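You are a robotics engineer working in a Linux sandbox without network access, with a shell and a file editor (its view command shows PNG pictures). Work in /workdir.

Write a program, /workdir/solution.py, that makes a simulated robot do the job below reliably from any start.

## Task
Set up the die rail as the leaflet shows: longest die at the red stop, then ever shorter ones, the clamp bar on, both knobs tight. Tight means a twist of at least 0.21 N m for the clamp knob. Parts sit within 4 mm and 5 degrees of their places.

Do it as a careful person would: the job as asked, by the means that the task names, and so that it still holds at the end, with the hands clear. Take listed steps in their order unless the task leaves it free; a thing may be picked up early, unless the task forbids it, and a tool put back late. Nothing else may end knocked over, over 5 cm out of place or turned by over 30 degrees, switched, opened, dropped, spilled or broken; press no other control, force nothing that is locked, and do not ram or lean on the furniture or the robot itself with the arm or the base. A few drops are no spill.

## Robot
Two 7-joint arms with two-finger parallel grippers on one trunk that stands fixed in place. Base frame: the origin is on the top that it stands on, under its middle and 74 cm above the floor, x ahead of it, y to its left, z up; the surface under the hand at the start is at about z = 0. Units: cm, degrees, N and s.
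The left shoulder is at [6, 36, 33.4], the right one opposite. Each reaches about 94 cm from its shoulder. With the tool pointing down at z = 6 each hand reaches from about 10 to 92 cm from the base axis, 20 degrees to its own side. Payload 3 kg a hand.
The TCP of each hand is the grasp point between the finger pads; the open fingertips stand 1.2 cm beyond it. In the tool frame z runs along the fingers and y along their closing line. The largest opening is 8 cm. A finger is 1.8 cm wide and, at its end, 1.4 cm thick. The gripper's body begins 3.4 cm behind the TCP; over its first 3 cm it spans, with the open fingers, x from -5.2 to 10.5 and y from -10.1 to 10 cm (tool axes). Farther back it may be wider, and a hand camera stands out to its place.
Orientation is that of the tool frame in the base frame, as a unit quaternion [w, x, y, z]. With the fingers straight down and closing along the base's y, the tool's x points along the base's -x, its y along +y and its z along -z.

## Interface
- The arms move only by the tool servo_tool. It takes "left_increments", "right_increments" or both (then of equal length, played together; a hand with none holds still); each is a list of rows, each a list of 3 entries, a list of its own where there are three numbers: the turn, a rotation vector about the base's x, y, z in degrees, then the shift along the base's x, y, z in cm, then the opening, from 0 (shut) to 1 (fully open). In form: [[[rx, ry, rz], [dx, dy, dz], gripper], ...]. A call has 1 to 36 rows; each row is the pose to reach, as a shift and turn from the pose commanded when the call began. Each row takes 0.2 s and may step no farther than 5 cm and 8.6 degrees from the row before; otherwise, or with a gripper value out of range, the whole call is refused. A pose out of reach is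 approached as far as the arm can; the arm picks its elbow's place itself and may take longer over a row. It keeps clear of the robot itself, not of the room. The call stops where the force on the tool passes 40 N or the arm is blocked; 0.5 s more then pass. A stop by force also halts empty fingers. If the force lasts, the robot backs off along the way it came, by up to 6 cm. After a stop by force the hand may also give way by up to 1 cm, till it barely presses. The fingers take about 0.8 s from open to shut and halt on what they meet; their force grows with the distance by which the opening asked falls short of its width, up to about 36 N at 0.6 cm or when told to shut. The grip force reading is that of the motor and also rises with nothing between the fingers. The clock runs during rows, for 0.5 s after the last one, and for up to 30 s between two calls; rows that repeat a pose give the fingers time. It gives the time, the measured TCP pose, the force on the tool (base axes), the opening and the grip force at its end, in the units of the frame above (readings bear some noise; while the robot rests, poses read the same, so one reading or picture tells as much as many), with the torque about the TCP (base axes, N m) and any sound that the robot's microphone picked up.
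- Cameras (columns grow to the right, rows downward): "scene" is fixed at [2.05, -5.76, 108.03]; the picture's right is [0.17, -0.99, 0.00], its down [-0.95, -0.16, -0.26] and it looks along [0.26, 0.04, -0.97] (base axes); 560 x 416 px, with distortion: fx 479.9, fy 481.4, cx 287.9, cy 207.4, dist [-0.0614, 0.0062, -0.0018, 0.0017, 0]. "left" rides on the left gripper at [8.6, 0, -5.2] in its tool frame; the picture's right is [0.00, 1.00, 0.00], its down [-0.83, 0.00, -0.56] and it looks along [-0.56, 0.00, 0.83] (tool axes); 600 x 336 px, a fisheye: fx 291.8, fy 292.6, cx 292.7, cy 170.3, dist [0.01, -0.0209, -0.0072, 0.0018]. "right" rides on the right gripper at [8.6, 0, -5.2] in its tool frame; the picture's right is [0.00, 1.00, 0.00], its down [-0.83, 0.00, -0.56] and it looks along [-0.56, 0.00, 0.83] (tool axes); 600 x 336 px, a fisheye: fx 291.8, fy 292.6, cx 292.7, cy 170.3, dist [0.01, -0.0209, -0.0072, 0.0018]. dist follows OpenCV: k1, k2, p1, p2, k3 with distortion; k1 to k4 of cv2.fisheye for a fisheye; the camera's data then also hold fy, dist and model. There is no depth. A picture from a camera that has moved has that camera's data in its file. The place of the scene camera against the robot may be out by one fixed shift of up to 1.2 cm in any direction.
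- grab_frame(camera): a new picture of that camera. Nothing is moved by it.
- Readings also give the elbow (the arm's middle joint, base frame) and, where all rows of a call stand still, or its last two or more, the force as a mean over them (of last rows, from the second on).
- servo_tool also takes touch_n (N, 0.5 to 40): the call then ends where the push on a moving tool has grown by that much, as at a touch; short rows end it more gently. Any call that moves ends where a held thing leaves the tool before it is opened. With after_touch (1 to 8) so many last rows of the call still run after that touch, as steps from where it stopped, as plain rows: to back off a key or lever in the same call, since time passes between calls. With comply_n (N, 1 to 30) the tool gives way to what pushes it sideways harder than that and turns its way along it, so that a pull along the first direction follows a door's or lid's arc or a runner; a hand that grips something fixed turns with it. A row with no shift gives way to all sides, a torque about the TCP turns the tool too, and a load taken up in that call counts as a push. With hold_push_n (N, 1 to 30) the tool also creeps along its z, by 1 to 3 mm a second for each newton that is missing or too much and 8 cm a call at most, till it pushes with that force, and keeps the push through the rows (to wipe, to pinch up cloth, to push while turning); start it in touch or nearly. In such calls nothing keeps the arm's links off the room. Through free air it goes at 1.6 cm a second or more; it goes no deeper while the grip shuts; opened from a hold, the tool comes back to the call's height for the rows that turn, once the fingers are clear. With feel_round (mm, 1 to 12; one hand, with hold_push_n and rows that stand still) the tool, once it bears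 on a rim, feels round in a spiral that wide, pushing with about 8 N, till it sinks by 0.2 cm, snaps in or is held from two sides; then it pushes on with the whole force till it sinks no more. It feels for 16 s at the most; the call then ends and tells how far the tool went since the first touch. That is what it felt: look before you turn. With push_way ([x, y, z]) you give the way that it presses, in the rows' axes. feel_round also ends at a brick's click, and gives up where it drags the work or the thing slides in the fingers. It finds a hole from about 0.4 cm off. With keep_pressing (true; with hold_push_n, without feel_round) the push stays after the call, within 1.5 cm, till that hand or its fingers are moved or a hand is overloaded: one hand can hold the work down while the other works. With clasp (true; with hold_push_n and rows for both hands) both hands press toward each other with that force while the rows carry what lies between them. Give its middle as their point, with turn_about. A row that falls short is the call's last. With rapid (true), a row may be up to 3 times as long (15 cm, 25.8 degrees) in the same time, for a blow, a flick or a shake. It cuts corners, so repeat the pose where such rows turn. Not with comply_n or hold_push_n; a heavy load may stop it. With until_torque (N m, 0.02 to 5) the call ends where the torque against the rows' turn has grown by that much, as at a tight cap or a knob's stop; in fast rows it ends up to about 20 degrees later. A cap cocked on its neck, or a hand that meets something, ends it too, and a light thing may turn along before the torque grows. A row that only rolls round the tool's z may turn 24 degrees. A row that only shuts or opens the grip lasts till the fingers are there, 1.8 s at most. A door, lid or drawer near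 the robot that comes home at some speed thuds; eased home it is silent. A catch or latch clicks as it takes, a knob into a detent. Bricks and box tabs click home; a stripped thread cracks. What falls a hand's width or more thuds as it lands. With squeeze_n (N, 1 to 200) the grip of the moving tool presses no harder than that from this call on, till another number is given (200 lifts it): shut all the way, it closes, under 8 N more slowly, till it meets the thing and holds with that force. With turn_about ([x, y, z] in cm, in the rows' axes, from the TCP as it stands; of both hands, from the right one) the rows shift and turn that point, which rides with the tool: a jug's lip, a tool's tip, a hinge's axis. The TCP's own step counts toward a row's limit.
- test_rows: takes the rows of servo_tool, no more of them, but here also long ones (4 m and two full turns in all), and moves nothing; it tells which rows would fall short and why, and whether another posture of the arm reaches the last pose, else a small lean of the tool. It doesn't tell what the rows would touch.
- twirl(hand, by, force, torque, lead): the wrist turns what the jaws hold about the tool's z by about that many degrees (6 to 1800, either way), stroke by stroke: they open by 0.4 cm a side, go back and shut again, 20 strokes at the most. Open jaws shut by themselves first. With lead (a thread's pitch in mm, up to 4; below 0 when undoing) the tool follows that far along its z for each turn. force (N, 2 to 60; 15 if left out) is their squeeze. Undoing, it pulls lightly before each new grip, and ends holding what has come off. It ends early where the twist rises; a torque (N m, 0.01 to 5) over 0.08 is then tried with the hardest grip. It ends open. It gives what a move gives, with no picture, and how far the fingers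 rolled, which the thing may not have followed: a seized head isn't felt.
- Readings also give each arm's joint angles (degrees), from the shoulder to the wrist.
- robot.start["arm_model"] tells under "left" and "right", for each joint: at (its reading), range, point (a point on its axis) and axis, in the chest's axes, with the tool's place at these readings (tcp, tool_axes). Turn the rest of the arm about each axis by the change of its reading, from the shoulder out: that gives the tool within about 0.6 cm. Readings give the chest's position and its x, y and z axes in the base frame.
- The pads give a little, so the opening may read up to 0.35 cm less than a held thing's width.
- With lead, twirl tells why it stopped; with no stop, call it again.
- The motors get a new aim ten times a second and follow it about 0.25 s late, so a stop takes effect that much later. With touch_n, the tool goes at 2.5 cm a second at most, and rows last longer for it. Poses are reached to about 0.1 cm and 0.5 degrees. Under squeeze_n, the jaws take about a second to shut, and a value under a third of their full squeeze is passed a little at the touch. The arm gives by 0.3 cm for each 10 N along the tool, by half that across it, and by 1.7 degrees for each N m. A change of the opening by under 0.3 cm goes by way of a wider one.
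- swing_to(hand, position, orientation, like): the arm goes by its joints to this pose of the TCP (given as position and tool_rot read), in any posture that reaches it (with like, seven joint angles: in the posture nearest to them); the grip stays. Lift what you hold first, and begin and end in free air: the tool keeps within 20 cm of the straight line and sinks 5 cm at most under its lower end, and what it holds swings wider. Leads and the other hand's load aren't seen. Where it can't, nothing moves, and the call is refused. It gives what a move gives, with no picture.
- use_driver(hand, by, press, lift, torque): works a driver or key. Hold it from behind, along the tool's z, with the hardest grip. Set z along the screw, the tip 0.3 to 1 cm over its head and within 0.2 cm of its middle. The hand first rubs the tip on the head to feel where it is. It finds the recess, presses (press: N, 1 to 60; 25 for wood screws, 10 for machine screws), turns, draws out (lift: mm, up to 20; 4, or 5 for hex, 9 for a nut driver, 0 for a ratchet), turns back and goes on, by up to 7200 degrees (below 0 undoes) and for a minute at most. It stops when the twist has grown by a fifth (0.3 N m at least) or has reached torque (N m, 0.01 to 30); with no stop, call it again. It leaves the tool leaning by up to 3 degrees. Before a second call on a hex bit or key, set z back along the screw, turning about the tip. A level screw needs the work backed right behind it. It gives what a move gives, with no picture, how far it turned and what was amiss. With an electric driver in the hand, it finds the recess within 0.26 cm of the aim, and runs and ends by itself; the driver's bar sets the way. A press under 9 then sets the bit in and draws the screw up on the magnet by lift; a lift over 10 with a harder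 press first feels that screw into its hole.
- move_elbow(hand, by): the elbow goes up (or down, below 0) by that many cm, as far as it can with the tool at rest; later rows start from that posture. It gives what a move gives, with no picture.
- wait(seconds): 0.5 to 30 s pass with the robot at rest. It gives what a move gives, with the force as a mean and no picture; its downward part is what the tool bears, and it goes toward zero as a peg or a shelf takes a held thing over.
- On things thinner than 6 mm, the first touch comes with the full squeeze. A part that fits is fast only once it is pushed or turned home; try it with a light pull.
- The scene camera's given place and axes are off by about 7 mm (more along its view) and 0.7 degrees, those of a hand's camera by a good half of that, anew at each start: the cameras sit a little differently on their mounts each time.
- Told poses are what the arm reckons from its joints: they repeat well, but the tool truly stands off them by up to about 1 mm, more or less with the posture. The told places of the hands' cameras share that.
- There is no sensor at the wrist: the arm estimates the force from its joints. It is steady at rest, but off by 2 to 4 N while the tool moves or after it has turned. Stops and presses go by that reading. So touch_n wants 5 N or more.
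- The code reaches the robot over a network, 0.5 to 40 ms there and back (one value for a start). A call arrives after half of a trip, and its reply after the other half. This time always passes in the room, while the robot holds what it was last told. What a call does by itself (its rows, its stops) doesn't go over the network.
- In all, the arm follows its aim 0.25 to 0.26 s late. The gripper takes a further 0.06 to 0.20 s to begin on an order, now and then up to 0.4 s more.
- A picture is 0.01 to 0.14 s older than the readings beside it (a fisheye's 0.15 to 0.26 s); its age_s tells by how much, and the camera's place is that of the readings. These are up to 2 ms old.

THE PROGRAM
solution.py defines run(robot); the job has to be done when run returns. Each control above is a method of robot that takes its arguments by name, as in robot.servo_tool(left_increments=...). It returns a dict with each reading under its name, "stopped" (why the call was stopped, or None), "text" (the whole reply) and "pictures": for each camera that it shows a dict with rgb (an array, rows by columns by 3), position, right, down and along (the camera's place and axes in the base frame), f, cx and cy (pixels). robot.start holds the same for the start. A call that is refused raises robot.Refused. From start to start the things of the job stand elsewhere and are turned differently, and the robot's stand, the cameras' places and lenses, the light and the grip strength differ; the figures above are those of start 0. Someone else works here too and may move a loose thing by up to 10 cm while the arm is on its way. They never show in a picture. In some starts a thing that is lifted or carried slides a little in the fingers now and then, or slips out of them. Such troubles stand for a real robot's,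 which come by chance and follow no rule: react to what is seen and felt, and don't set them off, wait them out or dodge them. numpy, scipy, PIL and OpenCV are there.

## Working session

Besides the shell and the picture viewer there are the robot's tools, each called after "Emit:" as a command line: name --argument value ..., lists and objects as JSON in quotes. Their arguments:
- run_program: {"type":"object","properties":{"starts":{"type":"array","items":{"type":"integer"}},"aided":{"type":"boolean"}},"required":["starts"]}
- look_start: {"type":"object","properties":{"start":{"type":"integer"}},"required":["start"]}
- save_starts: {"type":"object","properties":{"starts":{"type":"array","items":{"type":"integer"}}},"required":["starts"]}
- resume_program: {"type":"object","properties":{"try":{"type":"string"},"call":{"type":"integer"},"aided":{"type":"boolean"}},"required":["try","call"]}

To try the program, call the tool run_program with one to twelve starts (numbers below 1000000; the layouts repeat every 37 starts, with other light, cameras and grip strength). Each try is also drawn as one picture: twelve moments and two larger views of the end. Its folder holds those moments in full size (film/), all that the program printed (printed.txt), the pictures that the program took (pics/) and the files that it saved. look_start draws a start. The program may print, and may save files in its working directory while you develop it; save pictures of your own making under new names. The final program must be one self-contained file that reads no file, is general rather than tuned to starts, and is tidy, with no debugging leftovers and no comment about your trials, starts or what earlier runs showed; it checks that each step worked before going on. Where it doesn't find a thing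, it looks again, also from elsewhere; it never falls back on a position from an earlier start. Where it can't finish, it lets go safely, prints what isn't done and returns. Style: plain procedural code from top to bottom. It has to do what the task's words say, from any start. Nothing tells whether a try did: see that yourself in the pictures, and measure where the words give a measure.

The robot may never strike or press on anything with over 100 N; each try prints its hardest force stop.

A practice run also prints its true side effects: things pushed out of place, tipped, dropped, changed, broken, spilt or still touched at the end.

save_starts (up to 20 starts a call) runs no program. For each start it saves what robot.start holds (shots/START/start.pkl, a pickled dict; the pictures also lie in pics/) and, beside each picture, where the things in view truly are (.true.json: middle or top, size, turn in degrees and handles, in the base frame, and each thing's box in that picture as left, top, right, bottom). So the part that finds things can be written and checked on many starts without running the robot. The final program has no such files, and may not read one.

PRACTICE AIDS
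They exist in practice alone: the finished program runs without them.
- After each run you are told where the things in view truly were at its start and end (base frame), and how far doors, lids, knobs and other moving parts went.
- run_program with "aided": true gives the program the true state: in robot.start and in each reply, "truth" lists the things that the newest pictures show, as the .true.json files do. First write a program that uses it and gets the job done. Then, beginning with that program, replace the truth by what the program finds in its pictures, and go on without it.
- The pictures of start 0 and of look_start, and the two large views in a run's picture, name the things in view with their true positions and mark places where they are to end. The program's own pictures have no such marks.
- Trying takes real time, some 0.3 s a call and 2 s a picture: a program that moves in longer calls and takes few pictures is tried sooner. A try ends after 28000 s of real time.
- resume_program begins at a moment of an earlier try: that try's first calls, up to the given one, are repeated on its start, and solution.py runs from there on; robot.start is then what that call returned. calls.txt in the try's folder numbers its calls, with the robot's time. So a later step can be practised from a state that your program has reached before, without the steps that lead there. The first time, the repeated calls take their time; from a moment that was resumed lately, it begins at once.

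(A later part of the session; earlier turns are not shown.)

```bash
cd /workdir; ls; ls src dev runs; cat src/p0_head.py; cat src/p1_arm.py
```

```text
dev
pics
runs
shots
solution.py
src
start0
dev:
common.py
dbg.py
e3.py
g.pkl
g2.pkl
grid.png
kin.py
lib0.py
lib1.py
meas.py
meas2.py
meas3.py
mont.py
s0.png
s1.png
t1.py
t2.py
t3.py
t4.py
tab.py
v.png
vis0.py

runs:
002_start1
004_start0
005_start0
006_start0
007_start0
008_start17
008_start22
008_start25
008_start29
008_start32
008_start33

src:
p0_head.py
p1_arm.py
p2_plan.py
p3_see.py
p4_find.py
"""Set up the die rail: seven dies from the red stop on, the clamp bar, two tight knobs.

Lengths are in cm and angles in degrees. A pose is a 4 x 4 matrix in the base frame.
"""
import itertools

import cv2
import numpy as np
from numpy.linalg import inv, norm
from scipy.ndimage import gaussian_filter1d, map_coordinates
from scipy.spatial import cKDTree
from scipy.spatial.transform import Rotation


class Setback(Exception):
    """A step did not work out; it is tried again from a new look."""


# What is known of the robot and the table; run() fills it in.
state = {}
HANDS = ("left", "right")
OTHER = {"left": "right", "right": "left"}


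# ---------------------------------------------------------------- poses

def frame(rotation=None, position=(0, 0, 0)):
    pose = np.eye(4)
    if rotation is not None:
        pose[:3, :3] = rotation
    pose[:3, 3] = position
    return pose


def shift(x=0.0, y=0.0, z=0.0):
    return frame(position=(x, y, z))


def spin(axis, angle):
    """Rotation matrices about the axis 0, 1 or 2, for one angle or many."""
    angle = np.radians(angle)
    i, j = (axis + 1) % 3, (axis + 2) % 3
    rotation = np.zeros(np.shape(angle) + (3, 3))
    rotation[..., axis, axis] = 1
    rotation[..., i, i] = rotation[..., j, j] = np.cos(angle)
    rotation[..., j, i] = np.sin(angle)
    rotation[..., i, j] = -np.sin(angle)
    return rotation


def turn(axis, angle):
    return frame(spin("xyz".index(axis), angle))


def nudge(six):
    """The pose made of a shift and a rotation vector."""
    return frame(Rotation.from_rotvec(six[3:], degrees=True).as_matrix(), six[:3])


def rotation_vector(rotation):
    return Rotation.from_matrix(rotation[:3, :3]).as_rotvec(degrees=True)


def carry(pose, points):
    return np.asarray(points, float) @ pose[:3, :3].T + pose[:3, 3]


def heading(vector):
    return np.degrees(np.arctan2(vector[1], vector[0]))


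def wrap(angle, period=360):
    return (angle + period / 2) % period - period / 2


DOWN = turn("y", 180)


# ---------------------------------------------------------------- shapes, as boxes (low corner, high corner)

DIE_LENGTHS = (7.0, 5.0, 4.0, 3.0, 2.5, 2.0, 1.5)
DIE_HEIGHT, DIE_BODY, TANG_HEIGHT = 5.2, 1.6, 1.2
RAIL_TOP, STOP_Y, STOP_TOP, RIB_TOP = 3.0, 12.66, 4.36, 3.8
STUD_X, STUD_Y, STUD_TOP = -2.4, 16.5, 5.6
SEAT_Z = RAIL_TOP - TANG_HEIGHT
BAR_WIDTH, BAR_THICKNESS = 3.0, 1.0
KNOB_HEIGHT, KNOB_FLATS, KNOB_CAP = 2.4, 2.7, 0.9
LEAFLET_LEAN = 30

# The rail's y runs along the slot towards the red stop. A die's x runs along its length, from
# the middle of its foot. The leaflet's y runs along the lower edge of its sheet.
BOXES = {
    "rail": [((-4.45, -19, 0), (-0.65, 19, RAIL_TOP)), ((0.65, -19, 0), (2.24, 19, RAIL_TOP)),
             ((-0.65, STOP_Y, RAIL_TOP), (2.04, 14.3, STOP_TOP)),
             ((-0.65, -14.3, RAIL_TOP), (2.04, -STOP_Y, STOP_TOP)),
             ((-3.82, -18, RAIL_TOP), (-3.24, 18, RIB_TOP)), ((-4.45, -19, 0), (2.24, 19, 1.6)),
             ((-2.75, 16.15, RAIL_TOP), (-2.05, 16.85, STUD_TOP)),
             ((-2.75, -16.85, RAIL_TOP), (-2.05, -16.15, STUD_TOP))],
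    "holder": [((-2.5, -11.5, 0), (-0.7, 11.5, 2.2)), ((0.7, -11.5, 0), (2.5, 11.5, 2.2)),
               ((-2.5, -11.5, 0), (2.5, 11.5, 0.8))],
    "bar": [((-1.5, -18, 0), (1.5, 18, BAR_THICKNESS))],
    "knob": [((-1.4, -1.4, 1.1), (1.4, 1.4, KNOB_HEIGHT)), ((-0.8, -0.8, 0), (0.8, 0.8, 1.1))],
    "leaflet": [((0, -21, 0), (0.4, 21, 30.6))],
}


def boxes(thing):
    if thing["kind"] != "die":
        return np.array(BOXES[thing["kind"]], float)
    half = thing["length"] / 2
    return np.array([((-half, -0.64, 0), (half, 0.64, TANG_HEIGHT + 0.1)),
                     ((-half, -1.5, TANG_HEIGHT), (half, 1.5, 2.0)),
                     ((-half, -0.8, 1.9), (half, 0.8, DIE_HEIGHT))])


def box_surface(box_list, spacing):
    """Points spread over the faces of boxes."""
    points = []
    for low, high in box_list:
        axes = [np.linspace(a, b, int(np.ceil((b - a) / spacing)) + 1) for a, b in zip(low, high)]
        grid = np.stack(np.meshgrid(*axes), -1).reshape(-1, 3)
        points.append(grid[(np.isclose(grid, low) | np.isclose(grid, high)).any(1)])
    return np.concatenate(points)


# ---------------------------------------------------------------- the arms' kinematics and outline

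SHOULDER = {"left": np.array([6, 36, 33.4]), "right": np.array([6, -36, 33.4])}
JOINT_SIGN = {"left": np.array([-1, 1, -1, -1, -1, -1, -1]), "right": np.array([1, 1, 1, -1, 1, -1, 1])}
JOINT_ZERO = np.array([0, 0, 0, 0, 0, 180, 0])
JOINT_LOW = np.array([-164, -99, -164, 6, -164, -33, -209.0])
JOINT_HIGH = np.array([164, 99, 164, 174, 164, 179, 119.0])
LINK_TWIST = [spin(0, angle) for angle in (0, -90, 90, 90, -90, 90, 90)]
LINK_OFFSET = np.array([[0, 0, 0], [0, 0, 0], [0, -31.6, 0], [8.25, 0, 0], [-8.25, 38.4, 0],
                        [0, 0, 0], [8.8, 0, 0]])
TOOL_LENGTH = 20.7
PARKED = np.array([-15, -28, 0, 105, 0, 100, -15.0])

# Balls that cover an arm: link (7 is the tool), middle, radius.
BALLS = np.array([
    (0, 0, 0, -29, 7.8), (0, 0, 0, -23, 6.6), (0, 0, 0, -17, 6), (0, 0, 0, -11, 6.2),
    (0, 0, 3, -5, 6), (0, 0, -3, -5, 6), (0, 0, 7.3, 0, 5.8), (0, 0, -7.3, 0, 5.8),
    (1, 0, -7, 3, 6), (1, 0, -7, -3, 6), (1, 0, -13, 0, 6), (1, 0, -19, 0, 5.8),
    (2, 0, 0, -9, 6), (2, 3, 0, -4, 6), (3, 0, 0, 6, 5.5), (3, 0, 0, -6, 5.5),
    (3, -4, 4, 0, 6), (3, -8.25, 10, 0, 5.7), (4, 0, 0, -22, 5.5), (4, 0, 4, -17, 4.5),
    (4, 0, 8, -12, 3.2), (4, 0, 9, -6.5, 3.2), (4, 0, 8, 0, 4.8), (4, 0, 3, 0, 5),
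    (5, 0, 0, 0, 5.2), (5, 4.5, 0, 0, 5.2), (5, 8.8, 3.8, 0, 4.7), (5, 8.8, -1.5, 0, 4.7),
    (7, 0, 0, -14.2, 4.7), (7, 0, 6.8, -12.3, 2.6), (7, 0, -6.8, -12.3, 2.6),
    (7, 0, 7.6, -5.6, 3), (7, 0, -7.6, -5.6, 3), (7, 0, 7.6, -8.6, 3), (7, 0, -7.6, -8.6, 3),
    (7, 0, 2.6, -6.6, 3.6), (7, 0, -2.6, -6.6, 3.6), (7, 9, 0, -6.5, 2.3), (7, -4, 0, -6.1, 2.5),
    (7, 0, 3.5, -1, 2.6), (7, 0, -3.5, -1, 2.6)])
BALL_LINK, BALL_RADIUS = BALLS[:, 0].astype(int), BALLS[:, 4]
ARM_BALLS = np.arange(8, 31)
LOWER_BALLS, WRIST_BALLS = np.arange(12), np.arange(20, len(BALLS))
HAND_BODY = np.concatenate([
    box_surface([((-2, -10.1, -10.5), (2, 10.1, -3.3)), ((-5.2, -1.7, -7.8), (-2, 1.7, -4.4))], 1.4),
    carry(shift(9, 0, -6.5) @ turn("y", -34), box_surface([((-1.4, -1.6, -1.1), (1.4, 1.6, 1.1))], 1.2)),
    np.linspace((3, 0, -9.2), (8, 0, -7.2), 5)])
FINGER_BOXES = [((-0.9, 0, -0.6), (0.9, 1.4, 1.2)), ((-1, 0.8, -1.5), (1, 2, -0.6)),
                ((-1.05, 1.1, -3.3), (1.05, 2.6, -1.5))]
FINGER = box_surface(FINGER_BOXES, 0.65)


def link_frames(hand, joints):
    """Places and rotations of the seven links and the tool, for one posture or many."""
    angles = np.asarray(joints) * JOINT_SIGN[hand] + JOINT_ZERO
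    rotation = np.broadcast_to(np.eye(3), angles.shape[:-1] + (3, 3))
    place, places, rotations = SHOULDER[hand], [], []
    for i in range(7):
        place = place + rotation @ LINK_OFFSET[i]
        rotation = rotation @ LINK_TWIST[i] @ spin(2, angles[..., i])
        places.append(place)
        rotations.append(rotation)
    places.append(place + rotation[..., 2] * TOOL_LENGTH)
    rotations.append(rotation @ spin(2, 180))
    return np.stack(places, -2), np.stack(rotations, -3)


def tool_pose(hand, joints):
    places, rotations = link_frames(hand, joints)
    return frame(rotations[-1], places[-1])


def postures(hand, pose):
    """All postures that reach a pose, in steps of the last joint."""
    last = np.arange(JOINT_LOW[6] + 1, JOINT_HIGH[6], 3.0) * JOINT_SIGN[hand][6]
    wrist_axes = pose[:3, :3] @ spin(2, 180 - last) @ LINK_TWIST[6].T
    wrist = pose[:3, 3] - TOOL_LENGTH * pose[:3, 2] - LINK_OFFSET[6, 0] * wrist_axes[:, :, 0]
    back = np.einsum("nji,nj->ni", wrist_axes, SHOULDER[hand] - wrist)
    upper, fore = LINK_OFFSET[2] - LINK_OFFSET[3], LINK_OFFSET[4]
    with np.errstate(invalid="ignore"):
        bend = np.arccos((upper @ upper + fore @ fore - (back ** 2).sum(1)) / (2 * norm(upper) * norm(fore)))
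        fourth = np.degrees(bend) + heading(upper) - heading(fore)
        span = spin(2, -fourth) @ upper - fore
        roll = np.degrees(np.arcsin(back[:, 2] / span[:, 0]))
    found = []
    for fifth in (roll, 180 - roll):
        sixth = heading((span[:, 0] * np.cos(np.radians(fifth)), span[:, 1])) - heading(back.T)
        chain = (LINK_TWIST[3] @ spin(2, fourth) @ LINK_TWIST[4] @ spin(2, fifth)
                 @ LINK_TWIST[5] @ spin(2, sixth))
        axes = wrist_axes @ np.swapaxes(chain, 1, 2)
        for side in (1, -1):
            first = heading(side * axes[:, :2, 2].T)
            second = side * np.degrees(np.arccos(np.clip(axes[:, 2, 2], -1, 1)))
            third = heading((-side * axes[:, 2, 0], side * axes[:, 2, 1]))
            found.append(np.stack([first, second, third, fourth, fifth, sixth, last], 1))
    middle = (JOINT_LOW + JOINT_HIGH) / 2
    joints = wrap((np.concatenate(found) - JOINT_ZERO) * JOINT_SIGN[hand] - middle) + middle
    return joints[((joints > JOINT_LOW + 2) & (joints < JOINT_HIGH - 2)).all(1)]


def ball_places(hand, joints):
    places, rotations = link_frames(hand, joints)
    middles = BALLS[:, 1:4] * np.where((BALL_LINK == 4)[:, None] & (hand == "left"), (1, -1, 1), 1)
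    return places[..., BALL_LINK, :] + np.einsum("...nij,nj->...ni", rotations[..., BALL_LINK, :, :], middles)
```

```bash
cd /workdir; cat src/p2_plan.py; cat dev/dbg.py dev/e3.py dev/common.py
```

```text
# ---------------------------------------------------------------- clearances and ways

# The robot's middle post and the feet of its arms.
ROBOT_BOXES = np.array([((-8, -5.3, 0), (5.2, 5.3, 14.5)), ((-14, -4, 0), (0, 4, 70)),
                        ((-10, 26.5, 0), (7, 45.5, 2)), ((-10, -45.5, 0), (7, -26.5, 2))], float)


def obstacles(things):
    """The boxes of things and of the robot's stand, as arrays of axes, middles and half sizes."""
    parts = [(np.eye(4), box) for box in ROBOT_BOXES]
    for thing in things:
        pose = thing["pose"]
        if thing["kind"] == "leaflet":
            parts.append((pose @ turn("y", -LEAFLET_LEAN), np.array(((12, -21, 0), (20, 21, 20)))))
        parts += [(pose, box) for box in boxes(thing)]
    return (np.array([pose[:3, :3] for pose, _ in parts]),
            np.array([carry(pose, box.mean(0)) for pose, box in parts]),
            np.array([(box[1] - box[0]) / 2 for _, box in parts]))


def all_but(*left_out):
    return [thing for thing in state["things"] if not any(thing is other for other in left_out)]


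def box_gaps(points, solid):
    """Distance from each point to each box; below zero inside it."""
    axes, middles, halves = solid
    local = (points.reshape(-1, 3) @ np.hstack(axes)).reshape(-1, len(axes), 3)
    outside = np.abs(local - np.einsum("ni,nij->nj", middles, axes)) - halves
    gaps = np.sqrt((np.maximum(outside, 0) ** 2).sum(2)) + np.minimum(outside.max(2), 0)
    return gaps.reshape(points.shape[:-1] + (len(axes),))


def cloud_gap(points, solid, cap=4.0):
    """Least distance from some points to the boxes, up to a cap."""
    axes, middles, halves = solid
    reach = np.einsum("nij,nj->ni", np.abs(axes), halves) + cap
    near = ((middles + reach > points.min(0)) & (middles - reach < points.max(0))).all(1)
    if not near.any():
        return cap
    return min(cap, box_gaps(points, (axes[near], middles[near], halves[near])).min())


def finger_points(opening):
    one = FINGER + (0, opening / 2, 0)
    return np.concatenate([one, one * (1, -1, 1)])


def hand_gap(pose, opening, solid):
    """Clearance of a hand; the fingers, whose place is known best, count as 0.3 cm slimmer."""
    body, fingers = carry(pose, HAND_BODY), carry(pose, finger_points(opening))
    return min(cloud_gap(body, solid), body[:, 2].min(),
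               cloud_gap(fingers, solid) + 0.3, fingers[:, 2].min() + 0.5)


def arm_gap(hand, joints, solid, other_joints, balls=ARM_BALLS):
    """Clearance of an arm from the table, the boxes, itself and the other arm, for each posture."""
    places = ball_places(hand, joints)
    some = places[:, balls]
    room = (np.minimum(box_gaps(some, solid).min(2), some[..., 2]) - BALL_RADIUS[balls]).min(1)
    own = norm(places[:, WRIST_BALLS, None] - places[:, None, LOWER_BALLS], axis=3)
    own = (own - BALL_RADIUS[WRIST_BALLS, None] - BALL_RADIUS[LOWER_BALLS]).min((1, 2))
    others = ball_places(OTHER[hand], other_joints)
    squares = (places ** 2).sum(2)[..., None] + (others ** 2).sum(1) - 2 * places @ others.T
    apart = (np.sqrt(np.maximum(squares, 0)) - BALL_RADIUS[:, None] - BALL_RADIUS).min((1, 2))
    return np.minimum(room, np.minimum(own, apart) - 0.5)



def awkwardness(joints):
    """How far postures are from a relaxed one, with room at every joint."""
    room = np.minimum(joints - JOINT_LOW, JOINT_HIGH - joints)
    tight = np.clip((25, 20, 25, 14, 25, 20, 20) - room, 0, None) / (25, 20, 25, 14, 25, 20, 20)
    stretched = np.clip(50 - joints[..., 3], 0, None) / 15
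    return (6 * (tight ** 2).sum(-1) + stretched ** 2 + (joints[..., 2] / 90) ** 2
            + (joints[..., 4] / 90) ** 2 + 0.3 * (joints[..., 0] / 90) ** 2)


def best_posture(hand, poses, solid, other_joints=PARKED, start=None):
    """The best posture for the first pose from which the others follow smoothly, and its cost."""
    firsts = latest = postures(hand, poses[0])
    if start is not None:
        firsts = latest = firsts[np.abs(firsts - start).max(1) < 12]
    stages = [latest]
    for pose in poses[1:]:
        options = postures(hand, pose)
        if not len(options) or not len(latest):
            return None, np.inf
        steps = norm(latest[:, None] - options, axis=2)
        smooth = steps.min(1) < 45
        latest = options[steps.argmin(1)[smooth]]
        stages = [stage[smooth] for stage in stages] + [latest]
    if not len(latest):
        return None, np.inf
    stages = np.array(stages)
    costs = awkwardness(stages).max(0)
    order = np.argsort(costs)
    order = np.union1d(order[:16:2], order[::max(1, len(order) // 16)])
    gaps = arm_gap(hand, stages[:, order].reshape(-1, 7), solid, other_joints).reshape(len(poses), -1).min(0)
    costs = np.where(gaps > 1, costs[order] + np.clip(4 - gaps, 0, None) ** 2 / 3, np.inf)
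    if not np.isfinite(costs.min()):
        return None, np.inf
    return stages[0, order[costs.argmin()]], costs.min()


def way_gaps(hand, joints, solid):
    """Clearance of the whole arm and of what it holds, for each posture."""
    gaps = arm_gap(hand, joints, solid, joints_of(OTHER[hand]), np.arange(8, len(BALLS)))
    held = state["held"][hand]
    if held:
        places, rotations = link_frames(hand, joints)
        points = carry(held["in_hand"], box_surface(boxes(held), 3))
        points = points @ np.swapaxes(rotations[:, -1], 1, 2) + places[:, -1:]
        gaps = np.minimum(gaps, np.minimum(box_gaps(points, solid).min(2), points[..., 2]).min(1))
    return gaps


def find_way(hand, start, goal):
    """Postures that lead to the goal by straight, clear steps of the joints."""
    solid = obstacles(all_but(*state["held"].values()))
    ends = np.array([start, goal])
    end_gaps = way_gaps(hand, ends, solid)

    def clear(a, b):
        line = np.linspace(a, b, int(np.abs(b - a).max() / 3) + 2)
        from_ends = np.abs(line[:, None] - ends).max(2)
        needed = np.minimum(3, (np.minimum(end_gaps, 3) - 0.4 + from_ends / 25).min(1))
        return (way_gaps(hand, line, solid) > needed).all()

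    def raised(joints):
        found = [joints]
        for height in (6, 14):
            options = postures(hand, shift(z=height) @ tool_pose(hand, joints))
            if len(options):
                found.append(options[norm(options - joints, axis=1).argmin()])
        return [option for option in found if option is joints or clear(joints, option)]

    if clear(start, goal):
        return [goal]
    firsts, lasts = raised(start), raised(goal)
    middle = (start + goal) / 2
    detours = [None] + [(1 - share) * middle + share * PARKED for share in (0.3, 0.6, 1)]
    detours += list(np.clip(middle + state["random"].normal(0, 1, (150, 7)) * np.linspace(15, 70, 150)[:, None],
                            JOINT_LOW + 15, JOINT_HIGH - 15))
    for detour in detours:
        for first, last in itertools.product(firsts, lasts) if detour is None else [(firsts[-1], lasts[-1])]:
            stops = [first] + ([] if detour is None else [detour]) + [last]
            if all(clear(a, b) for a, b in zip(stops, stops[1:])):
                way = stops + [goal]
                return [b for a, b in zip([start] + way, way) if np.abs(b - a).max() > 0.5]
    raise Setback(f"no clear way for the {hand} arm")


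# ---------------------------------------------------------------- moving

def joints_of(hand):
    return np.array(state["now"][hand + "_joint angles"])


def pose_of(hand):
    w, x, y, z = state["now"][hand + "_tool_rot"]
    return frame(Rotation.from_quat((x, y, z, w)).as_matrix(), state["now"][hand + "_position"])


def opening_of(hand):
    return state["now"][hand + "_gripper_width"]


def order(control, **arguments):
    """Call a control of the robot and keep its readings; returns why it stopped, if it did."""
    robot = state["robot"]
    try:
        state["now"] = {**state["now"], **getattr(robot, control)(**arguments)}
    except robot.Refused as refusal:
        raise Setback(f"{control} was refused: {refusal}") from None
    return state["now"]["stopped"]


def rows_to(hand, target, count):
    here = pose_of(hand)
    rotation, offset = rotation_vector(target @ inv(here)), target[:3, 3] - here[:3, 3]
    return [[(rotation * i / count).tolist(), (offset * i / count).tolist(), state["grip"][hand] / 8]
            for i in range(1, count + 1)]


def glide(targets, step=2.5, **options):
    """Move hands in straight lines to their targets, a step per row; returns why it stopped."""
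    count = 1
    for hand, target in targets.items():
        here = pose_of(hand)
        count = max(count, norm(target[:3, 3] - here[:3, 3]) / step, norm(rotation_vector(target @ inv(here))) / 6)
    count = min(34, int(np.ceil(count)))
    rows = {hand + "_increments": rows_to(hand, target, count) for hand, target in targets.items()}
    return order("servo_tool", **{name: each + each[-1:] for name, each in rows.items()}, **options)


def set_grip(openings, **options):
    """Set the fingers of hands to openings in cm; 0 grips."""
    state["grip"].update(openings)
    rows = {hand + "_increments": [[[0, 0, 0], [0, 0, 0], opening / 8]] * 2 for hand, opening in openings.items()}
    order("servo_tool", **rows, **options)


def swing(hand, goal):
    """Take an arm through free air to a posture."""
    if np.abs(joints_of(hand) - goal).max() < 1:
        return
    for joints in find_way(hand, joints_of(hand), goal):
        pose = tool_pose(hand, joints)
        x, y, z, w = Rotation.from_matrix(pose[:3, :3]).as_quat().tolist()
        stopped = order("swing_to", hand=hand, position=pose[:3, 3].tolist(), orientation=[w, x, y, z],
                        like=joints.tolist())
        if stopped:
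            raise Setback(f"the {hand} arm was stopped on its way: {stopped}")


def park(hand):
    if np.abs(joints_of(hand) - PARKED).max() > 12:
        swing(hand, PARKED)


# ---- development aids
import pickle, time, json, builtins
LOG = open('log.txt', 'w')
def log(*a): builtins.print(*a, file=LOG, flush=True)
_order = order
def order(control, **a):
    t = time.time()
    try:
        r = _order(control, **a)
    except Setback as e:
        log('   !!', e, {k: np.round(v, 1).tolist() for k, v in a.items() if k in ('position', 'like')}); raise
    if state.get('verbose', True) and control not in ('grab_frame', 'test_rows'):
        hs = [h for h in HANDS if h + '_increments' in a or a.get('hand') == h]
        n = state['now']
        log('   .', control, round(n['time_s'], 1), {k: v for k, v in a.items() if 'incre' not in k and k not in ('position', 'orientation', 'like', 'hand')} or '',
              *[f"{h[0]} {n[h+'_position']} F{n[h+'_force']} M{n[h+'_moment']} w{n[h+'_gripper_width']} J{np.round(n[h+'_joint angles']).astype(int).tolist()}" for h in hs], r or '',
              *[l for l in n['text'].split('\n') if not l.startswith(('left', 'right', 'chest', 'time_s', 'truth', 'pictures'))])
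    return r
def snap(hand, tag=''):
    order('grab_frame', camera=hand)
    state['n'] = state.get('n', 0) + 1
    p = dict(state['now']['pictures'][hand]); p['rgb'] = cv2.imencode('.png', p['rgb'])[1]
    pickle.dump(dict(pic=p, hand=hand, now={k: v for k, v in state['now'].items() if k != 'pictures'}), open(f"s{state['n']:03d}{tag}.pkl", 'wb'))
CAMERA = shift(8.6, 0, -5.2) @ turn("y", -34)
def run(robot):
    state.update(robot=robot, now=robot.start, things=[], held={h: None for h in HANDS}, grip={h: 8 for h in HANDS}, random=np.random.default_rng(0))
    room = obstacles([])
    for hand, side in (("left", 1), ("right", -1)):
        p = pose_of(hand); p[2, 3] = max(p[2, 3], 36); glide({hand: p})
    for hand, side in (("left", 1), ("right", -1)):
        park(OTHER[hand])
        for x, y, lean in ((20, 0, 12), (42, 17, -10), (22, 34, 10), (42, 51, -10), (22, 64, 10)):
            T = shift(x, y * side, 42) @ turn("y", -lean) @ DOWN @ inv(CAMERA)
            q, c = best_posture(hand, [T], room)
            if q is None: print('none', x, y); continue
            swing(hand, q); snap(hand)
    if robot.start['left_position'][0] == 47.29:
        print(state['now']['text'])
        h = 'right'
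        swing(h, best_posture(h, [shift(35, 0, 25) @ DOWN], room)[0])
        for tgt, yaw in (((6, 0, 6), 0), ((10, 36, 6), 0), ((10, 36, 6), 90), ((10, 36, 20), 90), ((12, -36, 6), 0)):
            T = shift(*tgt) @ turn('z', yaw) @ DOWN
            try:
                r = robot.test_rows(right_increments=rows_to(h, T, 36)); print(tgt, yaw, list(r), r['text'][:700])
            except robot.Refused as e: print(e)
        T = shift(22, -12, 14) @ turn('z', 150) @ turn('y', -25) @ DOWN
        q, c = best_posture(h, [T], room); print(q, c)
        if q is not None: swing(h, q); snap(h, 'post')
        T = shift(10, -16, 16) @ turn('z', 110) @ turn('y', -25) @ DOWN
        q, c = best_posture(h, [T], room); print(q, c)
        if q is not None: swing(h, q); snap(h, 'post')
import pickle,glob,json,sys,time
def parts(*names): return ''.join(open('/workdir/src/'+n).read() for n in names)
def snaps(d):
    import cv2
    out=[]
    for f in sorted(glob.glob(d+'/s[0-9]*.pkl')):
        s=pickle.load(open(f,'rb')); s['pic']['rgb']=cv2.imdecode(s['pic']['rgb'],1); s['file']=f; out.append(s)
    return out
LEN={'seventy':7,'fifty':5,'forty':4,'thirty':3,'twenty five':2.5,'twenty':2,'fifteen':1.5}
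def truth(ss):
    out={}
    for s in ss:
        for t in s['now'].get('truth',[]) or []:
            t=t if isinstance(t,dict) else None
            if t: out[(t['name'],tuple(t['centre']))]=t
    return list(out.values())
```

```bash
cd /workdir; cat src/p3_see.py
```

```text
# ---------------------------------------------------------------- pictures

CAMERA = shift(8.6, 0, -5.2) @ turn("y", -34)
CORNERS = np.array(list(itertools.product((0, 1), repeat=3)), bool)


def camera_pose(view):
    return view["told"] @ nudge(state["mount"][view["hand"]])


def project(view, points, camera=None):
    """Pixels of points in a fisheye picture."""
    camera = camera_pose(view) if camera is None else camera
    local = (np.asarray(points) - camera[:3, 3]) @ camera[:3, :3]
    radius = np.hypot(local[..., 0], local[..., 1]) + 1e-12
    angle = np.arctan2(radius, local[..., 2])
    bent = angle * np.polyval(view["lens"], np.minimum(angle ** 2, 1.6))
    return local[..., :2] * (bent / radius)[..., None] * view["focal"] + view["middle"]


def pixel_rays(view):
    """The direction of each pixel in the base frame, and its angle from the camera's axis."""
    rows, columns = view["rgb"].shape[:2]
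    flat = (np.stack(np.meshgrid(np.arange(columns), np.arange(rows)), -1) - view["middle"]) / view["focal"]
    bent = norm(flat, axis=2) + 1e-9
    table = np.linspace(0, 1.4, 200)
    angle = np.interp(bent, table * np.polyval(view["lens"], table ** 2), table)
    rays = np.dstack([flat * (np.sin(angle) / bent)[..., None], np.cos(angle)])
    return rays @ camera_pose(view)[:3, :3].T, angle


def pieces(box_list, longest=4.0):
    """Corners of boxes, cut so short that a fisheye hardly bends them."""
    cut = []
    for low, high in np.asarray(box_list, float):
        axes = [np.linspace(a, b, max(1, round((b - a) / longest - 0.3)) + 1) for a, b in zip(low, high)]
        for spans in itertools.product(*[list(zip(axis, axis[1:])) for axis in axes]):
            cut.append(np.where(CORNERS, np.array(spans)[:, 1], np.array(spans)[:, 0]))
    return np.array(cut)


def paint(mask, pixels):
    for part in np.round(pixels * 16).astype(np.int32):
        cv2.fillConvexPoly(mask, cv2.convexHull(part), 1, shift=4)
    return mask


def grown(mask, pixels):
    disc = cv2.getStructuringElement(cv2.MORPH_ELLIPSE, (2 * abs(pixels) + 1,) * 2)
    return (cv2.dilate if pixels > 0 else cv2.erode)(mask.astype(np.uint8), disc) > 0


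def outline(view, corners):
    """The pixels that convex pieces cover."""
    camera = camera_pose(view)
    ahead = ((corners - camera[:3, 3]) @ camera[:3, 2] > 0).all(1)
    return paint(np.zeros(view["rgb"].shape[:2], np.uint8), project(view, corners[ahead])) > 0


def silhouette(view, things):
    mask = np.zeros(view["rgb"].shape[:2], bool)
    for thing in things:
        mask |= outline(view, carry(thing["pose"], pieces(boxes(thing))))
    return mask


def read_picture(hand, picture):
    """A picture with its camera and, per pixel, what its colour says and whether the robot is in the way."""
    axes = np.array([picture["right"], picture["down"], picture["along"]]).T
    view = {"hand": hand, "rgb": picture["rgb"].astype(np.float32), "tool": pose_of(hand),
            "told": frame(Rotation.from_matrix(axes).as_matrix(), picture["position"]),
            "focal": np.array([picture["f"], picture["fy"]]), "middle": np.array([picture["cx"], picture["cy"]]),
            "lens": np.append(np.asarray(picture["dist"])[::-1], 1)}
    rays, angle = pixel_rays(view)
    eye = camera_pose(view)[:3, 3]
    hidden = outline(view, pieces(ROBOT_BOXES, 8))
    for arm, balls in ((hand, LOWER_BALLS), (OTHER[hand], np.arange(len(BALLS)))):
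        for middle, radius in zip(ball_places(arm, joints_of(arm))[balls] - eye, BALL_RADIUS[balls] + 0.6):
            hidden |= rays @ middle > np.sqrt(max(middle @ middle - radius ** 2, 1))
    finger = pieces(FINGER_BOXES) + (0, opening_of(hand) / 2, 0)
    own = np.concatenate([finger, finger * (1, -1, 1), pieces([((-2, -10, -4.5), (2, 10, -3.3))], 2)])
    own = outline(view, carry(view["tool"], own))
    view["open"] = ~hidden & ~grown(own, 4 if state["calibrated"] else 14) & (angle < 1.0)

    red, green, blue = np.moveaxis(cv2.GaussianBlur(view["rgb"], (0, 0), 0.7), 2, 0)
    blueness = (blue - red) / (blue + red + 6)
    usable = view["open"] & (rays[..., 2] < -0.2) & (red + green + blue > 60)
    level = np.percentile(blueness[usable], 80) if usable.sum() > 500 else 0.2
    table = usable & (np.abs(blueness - level) < 0.06)
    if table.any():
        level = np.median(blueness[table])
    light = red + green + blue
    view["solid"] = np.clip((level - blueness - 0.05) / 0.06, 0, 1)
    view["light"] = light / (np.median(light[table]) if table.any() else 250)
    view["red"] = np.clip(((red - green) / (red + green + 12) - 0.2) / 0.15, 0, 1)
    view["yellow"] = np.clip(((green - blue) / (green + blue + 12) - 0.14) / 0.1, 0, 1)
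    return view


def take_view(hand):
    order("grab_frame", camera=hand)
    return read_picture(hand, state["now"]["pictures"][hand])


def sample(view, image, points):
    """Values of an image at the pixels of points; not a number where they are not seen."""
    pixels = np.round(project(view, points)).astype(int)
    rows, columns = np.clip(pixels[..., 1], 0, len(image) - 1), np.clip(pixels[..., 0], 0, image.shape[1] - 1)
    seen = (rows == pixels[..., 1]) & (columns == pixels[..., 0]) & view["open"][rows, columns]
    return np.where(seen, image[rows, columns], np.nan)


# ---------------------------------------------------------------- fitting edges

DIE_PROFILE = [(0.55, 0), (0.64, 0.25), (0.64, 1.2), (1.5, 1.2), (1.5, 2), (0.8, 2), (0.8, 5.2), (0.5, 5.2)]


def ring(radius, z, count, x=0.0, y=0.0):
    points = np.array([(x + radius * np.cos(a), y + radius * np.sin(a), z)
                       for a in np.linspace(0, 2 * np.pi, count + 1)])
    return list(zip(points, points[1:]))


def box_edges(box):
    corners = np.where(CORNERS, box[1], box[0])
    return [(corners[i], corners[j]) for i, j in itertools.combinations(range(8), 2) if i ^ j in (1, 2, 4)]


def edges(thing):
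    """The sharp edges of a thing in its own frame, as pairs of ends."""
    kind, parts = thing["kind"], boxes(thing)
    if kind == "die":
        half = thing["length"] / 2
        profile = DIE_PROFILE + [(0, 4.72)] + [(-y, z) for y, z in DIE_PROFILE[::-1]]
        lines = [((-half, y, z), (half, y, z)) for y, z in profile if z != 0.25]
        lines += [((x, *a), (x, *b)) for a, b in zip(profile, profile[1:] + profile[:1]) for x in (-half, half)]
    elif kind == "rail":
        lines = [line for box in parts[2:5] for line in box_edges(box)]
        lines += [line for line in box_edges(((-4.45, -19, 0), (2.24, 19, RAIL_TOP))) if line[1][2] > 0]
        lines += [((x, -12.5, RAIL_TOP), (x, 12.5, RAIL_TOP)) for x in (-0.65, 0.65)]
    elif kind == "bar":
        lines = box_edges(parts[0]) + ring(0.45, 1, 10, y=STUD_Y) + ring(0.45, 1, 10, y=-STUD_Y)
    elif kind == "knob":
        lines = ring(KNOB_CAP, KNOB_HEIGHT + 0.02, 18) + ring(1.55, KNOB_HEIGHT, 6) + ring(1.55, 1.15, 6)
        lines += [(a, a - (0, 0, 1.25)) for a, _ in ring(1.55, KNOB_HEIGHT, 6)]
    else:
        lines = [line for box in parts[:2] for line in box_edges(box) if line[1][2] > 0]
    return np.array(lines, float)


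def sight_boxes(thing):
    """Boxes that lie within a thing, to tell what it hides."""
    parts = boxes(thing)
    if thing["kind"] == "die":
        half = thing["length"] / 2
        parts[0, :, 1], parts[2, 1, 2] = (-0.55, 0.55), 4.72
        walls = [((-half, y - 0.15, 4), (half, y + 0.15, DIE_HEIGHT)) for y in (-0.65, 0.65)]
        parts = np.concatenate([parts, walls, [((-half, -0.64, 0.25), (half, 0.64, 1.3))]])
    elif thing["kind"] == "knob":
        parts = np.array([((-1.08, -1.08, 1.15), (1.08, 1.08, KNOB_HEIGHT)),
                          ((-0.77, -1.33, 1.15), (0.77, 1.33, KNOB_HEIGHT)), parts[1]])
    return parts


def hidden_by(thing, points, eye, margin):
    """Which points lie behind a thing, seen from the eye."""
    back = inv(thing["pose"])
    points, eye = carry(back, points), carry(back, eye)
    hidden = np.zeros(len(points), bool)
    towards = eye - points + 1e-9
    for low, high in sight_boxes(thing):
        first, second = (low - margin - points) / towards, (high + margin - points) / towards
        enter, leave = np.minimum(first, second).max(1), np.maximum(first, second).min(1)
        hidden |= (enter < leave) & (leave > 0) & (enter < 1)
    return hidden


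def edge_points(thing, index, share):
    lines = edges(thing)[index]
    return lines[:, 0] + share[:, None] * (lines[:, 1] - lines[:, 0])


def match_edges(view, thing, others, search, farthest):
    """For points on the visible edges of a thing: where the picture shows the edge, and its normal."""
    lines = edges(thing)
    eye = camera_pose(view)[:3, 3]
    spacing = np.clip(norm(thing["pose"][:3, 3] - eye) / 100, 0.1, 0.4)
    counts = np.maximum(1, norm(lines[:, 1] - lines[:, 0], axis=1) / spacing).astype(int)
    index = np.repeat(np.arange(len(lines)), counts)
    share = np.concatenate([(np.arange(count) + 0.5) / count for count in counts])
    points = carry(thing["pose"], edge_points(thing, index, share))
    along = (lines[index, 1] - lines[index, 0]) @ thing["pose"][:3, :3].T
    pixels = project(view, points)
    tangent = project(view, points + 0.01 * along / norm(along, axis=1)[:, None]) - pixels
    keep = ~hidden_by(thing, points, eye, -0.02) & (norm(points - eye, axis=1) < farthest)
    keep &= ~np.isnan(sample(view, view["solid"], points)) & (norm(tangent, axis=1) > 0.02)
    for other in others:
        keep &= ~hidden_by(other, points, eye, 0.1)
    tangent /= norm(tangent, axis=1)[:, None]
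    kept = np.flatnonzero(keep)
    pairs = kept[cKDTree(pixels[kept]).query_pairs(2.5, output_type="ndarray")]
    crowded = (index[pairs[:, 0]] != index[pairs[:, 1]]) & (np.abs((tangent[pairs].prod(1)).sum(1)) > 0.95)
    keep[pairs[crowded & (norm(np.diff(points[pairs], axis=1)[:, 0], axis=1) > 1.3 * spacing)]] = False
    index, share, pixels, tangent = index[keep], share[keep], pixels[keep], tangent[keep]
    normal = tangent[:, ::-1] * (1, -1)

    steps = np.arange(-search - 1.5, search + 1.6, 0.5)
    spots = pixels[:, None, None] + steps[:, None, None] * normal[:, None, None]
    spots = spots + np.array([-1, 0, 1])[:, None] * tangent[:, None, None]
    rgb = np.stack([map_coordinates(view["rgb"][..., i], spots[..., ::-1].reshape(-1, 2).T, order=1, mode="nearest")
                    .reshape(spots.shape[:3]).mean(2) for i in range(3)], -1)
    slope = 2 * gaussian_filter1d(rgb @ ((0.5, -1.2), (0.5, 0), (0.5, 1.2)), 1.3, axis=1, order=1)
    strength = norm(slope, axis=2)
    peak = (strength > np.roll(strength, 1, 1)) & (strength >= np.roll(strength, -1, 1)) & (strength > 3.5)
    merit = np.where(peak & (np.abs(steps) <= search), np.sqrt(strength) * np.exp(-(steps / search) ** 2), 0)
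    best = np.clip(merit.argmax(1), 1, len(steps) - 2)
    before, top, after = (strength[np.arange(len(best)), best + i] for i in (-1, 0, 1))
    offset = steps[best] + 0.25 * (before - after) / (before - 2 * top + after - 1e-9)
    found = merit.max(1, initial=0) > 0
    return index[found], share[found], (pixels + offset[:, None] * normal)[found], normal[found], len(found)


def solve(misses, start, spread, scale):
    """Robust least squares with a prior; misses() gives pixel errors for the values."""
    values = start.copy()
    errors = misses(values)
    slopes = np.stack([(misses(values + 1e-3 * unit) - errors) / 1e-3 for unit in np.eye(len(values))], 1)
    for _ in range(5):
        now = errors + slopes @ (values - start)
        weights = 1 / (1 + (now / scale) ** 2)
        normal = slopes.T @ (weights[:, None] * slopes) + np.diag(2 / spread ** 2)
        values = values - np.linalg.solve(normal, slopes.T @ (weights * now) + 2 * values / spread ** 2)
    return values


def fit_edges(views, thing, moved, spread, searches=(6, 4, 3, 2, 2), others=(), farthest=60):
    """Fit moved(thing, values) to the pictures; returns it and the share of its edges that were met."""
    spread = np.array(spread, float)
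    values = np.zeros(len(spread))
    for search in searches:
        matches = [(view, match_edges(view, moved(thing, values), others, search, farthest)) for view in views]

        def misses(values):
            trial = moved(thing, values)
            return np.concatenate([
                ((project(view, carry(trial["pose"], edge_points(trial, index, share))) - pixels) * normal).sum(1)
                for view, (index, share, pixels, normal, _) in matches])

        values = solve(misses, values, spread, max(0.7, search / 3))
    wanted = sum(match[4] for _, match in matches)
    return moved(thing, values), (np.abs(misses(values)) < 1).sum() / max(wanted, 30)


def slid(thing, values):
    """A thing moved on the table by x, y and a turn; a fourth value lengthens a die."""
    middle = centre(thing)
    pose = shift(*(middle + (*values[:2], 0))) @ turn("z", values[2]) @ shift(*-middle) @ thing["pose"]
    if len(values) < 4:
        return {**thing, "pose": pose}
    rise = abs(pose[2, 0]) * values[3] / 2
    return {**thing, "pose": shift(z=rise) @ pose, "length": thing["length"] + values[3]}


def centre(thing):
    parts = boxes(thing)
    return carry(thing["pose"], (parts[:, 0].min(0) + parts[:, 1].max(0)) / 2)


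def calibrate(views, rail, others):
    """Fit the rail and how each camera sits on its hand to pictures from many sides."""
    spread = np.array([3, 3, 5] + 2 * ([0.15] * 3 + [0.15] * 3))
    values = np.concatenate([np.zeros(3), state["mount"]["left"], state["mount"]["right"]])

    def adopt(values):
        state["mount"] = {"left": values[3:9], "right": values[9:]}
        return slid(rail, values[:3])

    for search in (7, 6, 5, 4, 3, 2, 2):
        matches = [(view, match_edges(view, adopt(values), others, search, 55)) for view in views]
        matches = [(view, edge_points(rail, index, share), pixels, normal)
                   for view, (index, share, pixels, normal, _) in matches]

        def misses(values):
            pose = adopt(values)["pose"]
            return np.concatenate([((project(view, carry(pose, points)) - pixels) * normal).sum(1)
                                   for view, points, pixels, normal in matches])

        values = solve(misses, values, spread, max(0.8, search / 3))
    error = np.median(np.abs(misses(values)))
    return adopt(values), error
```

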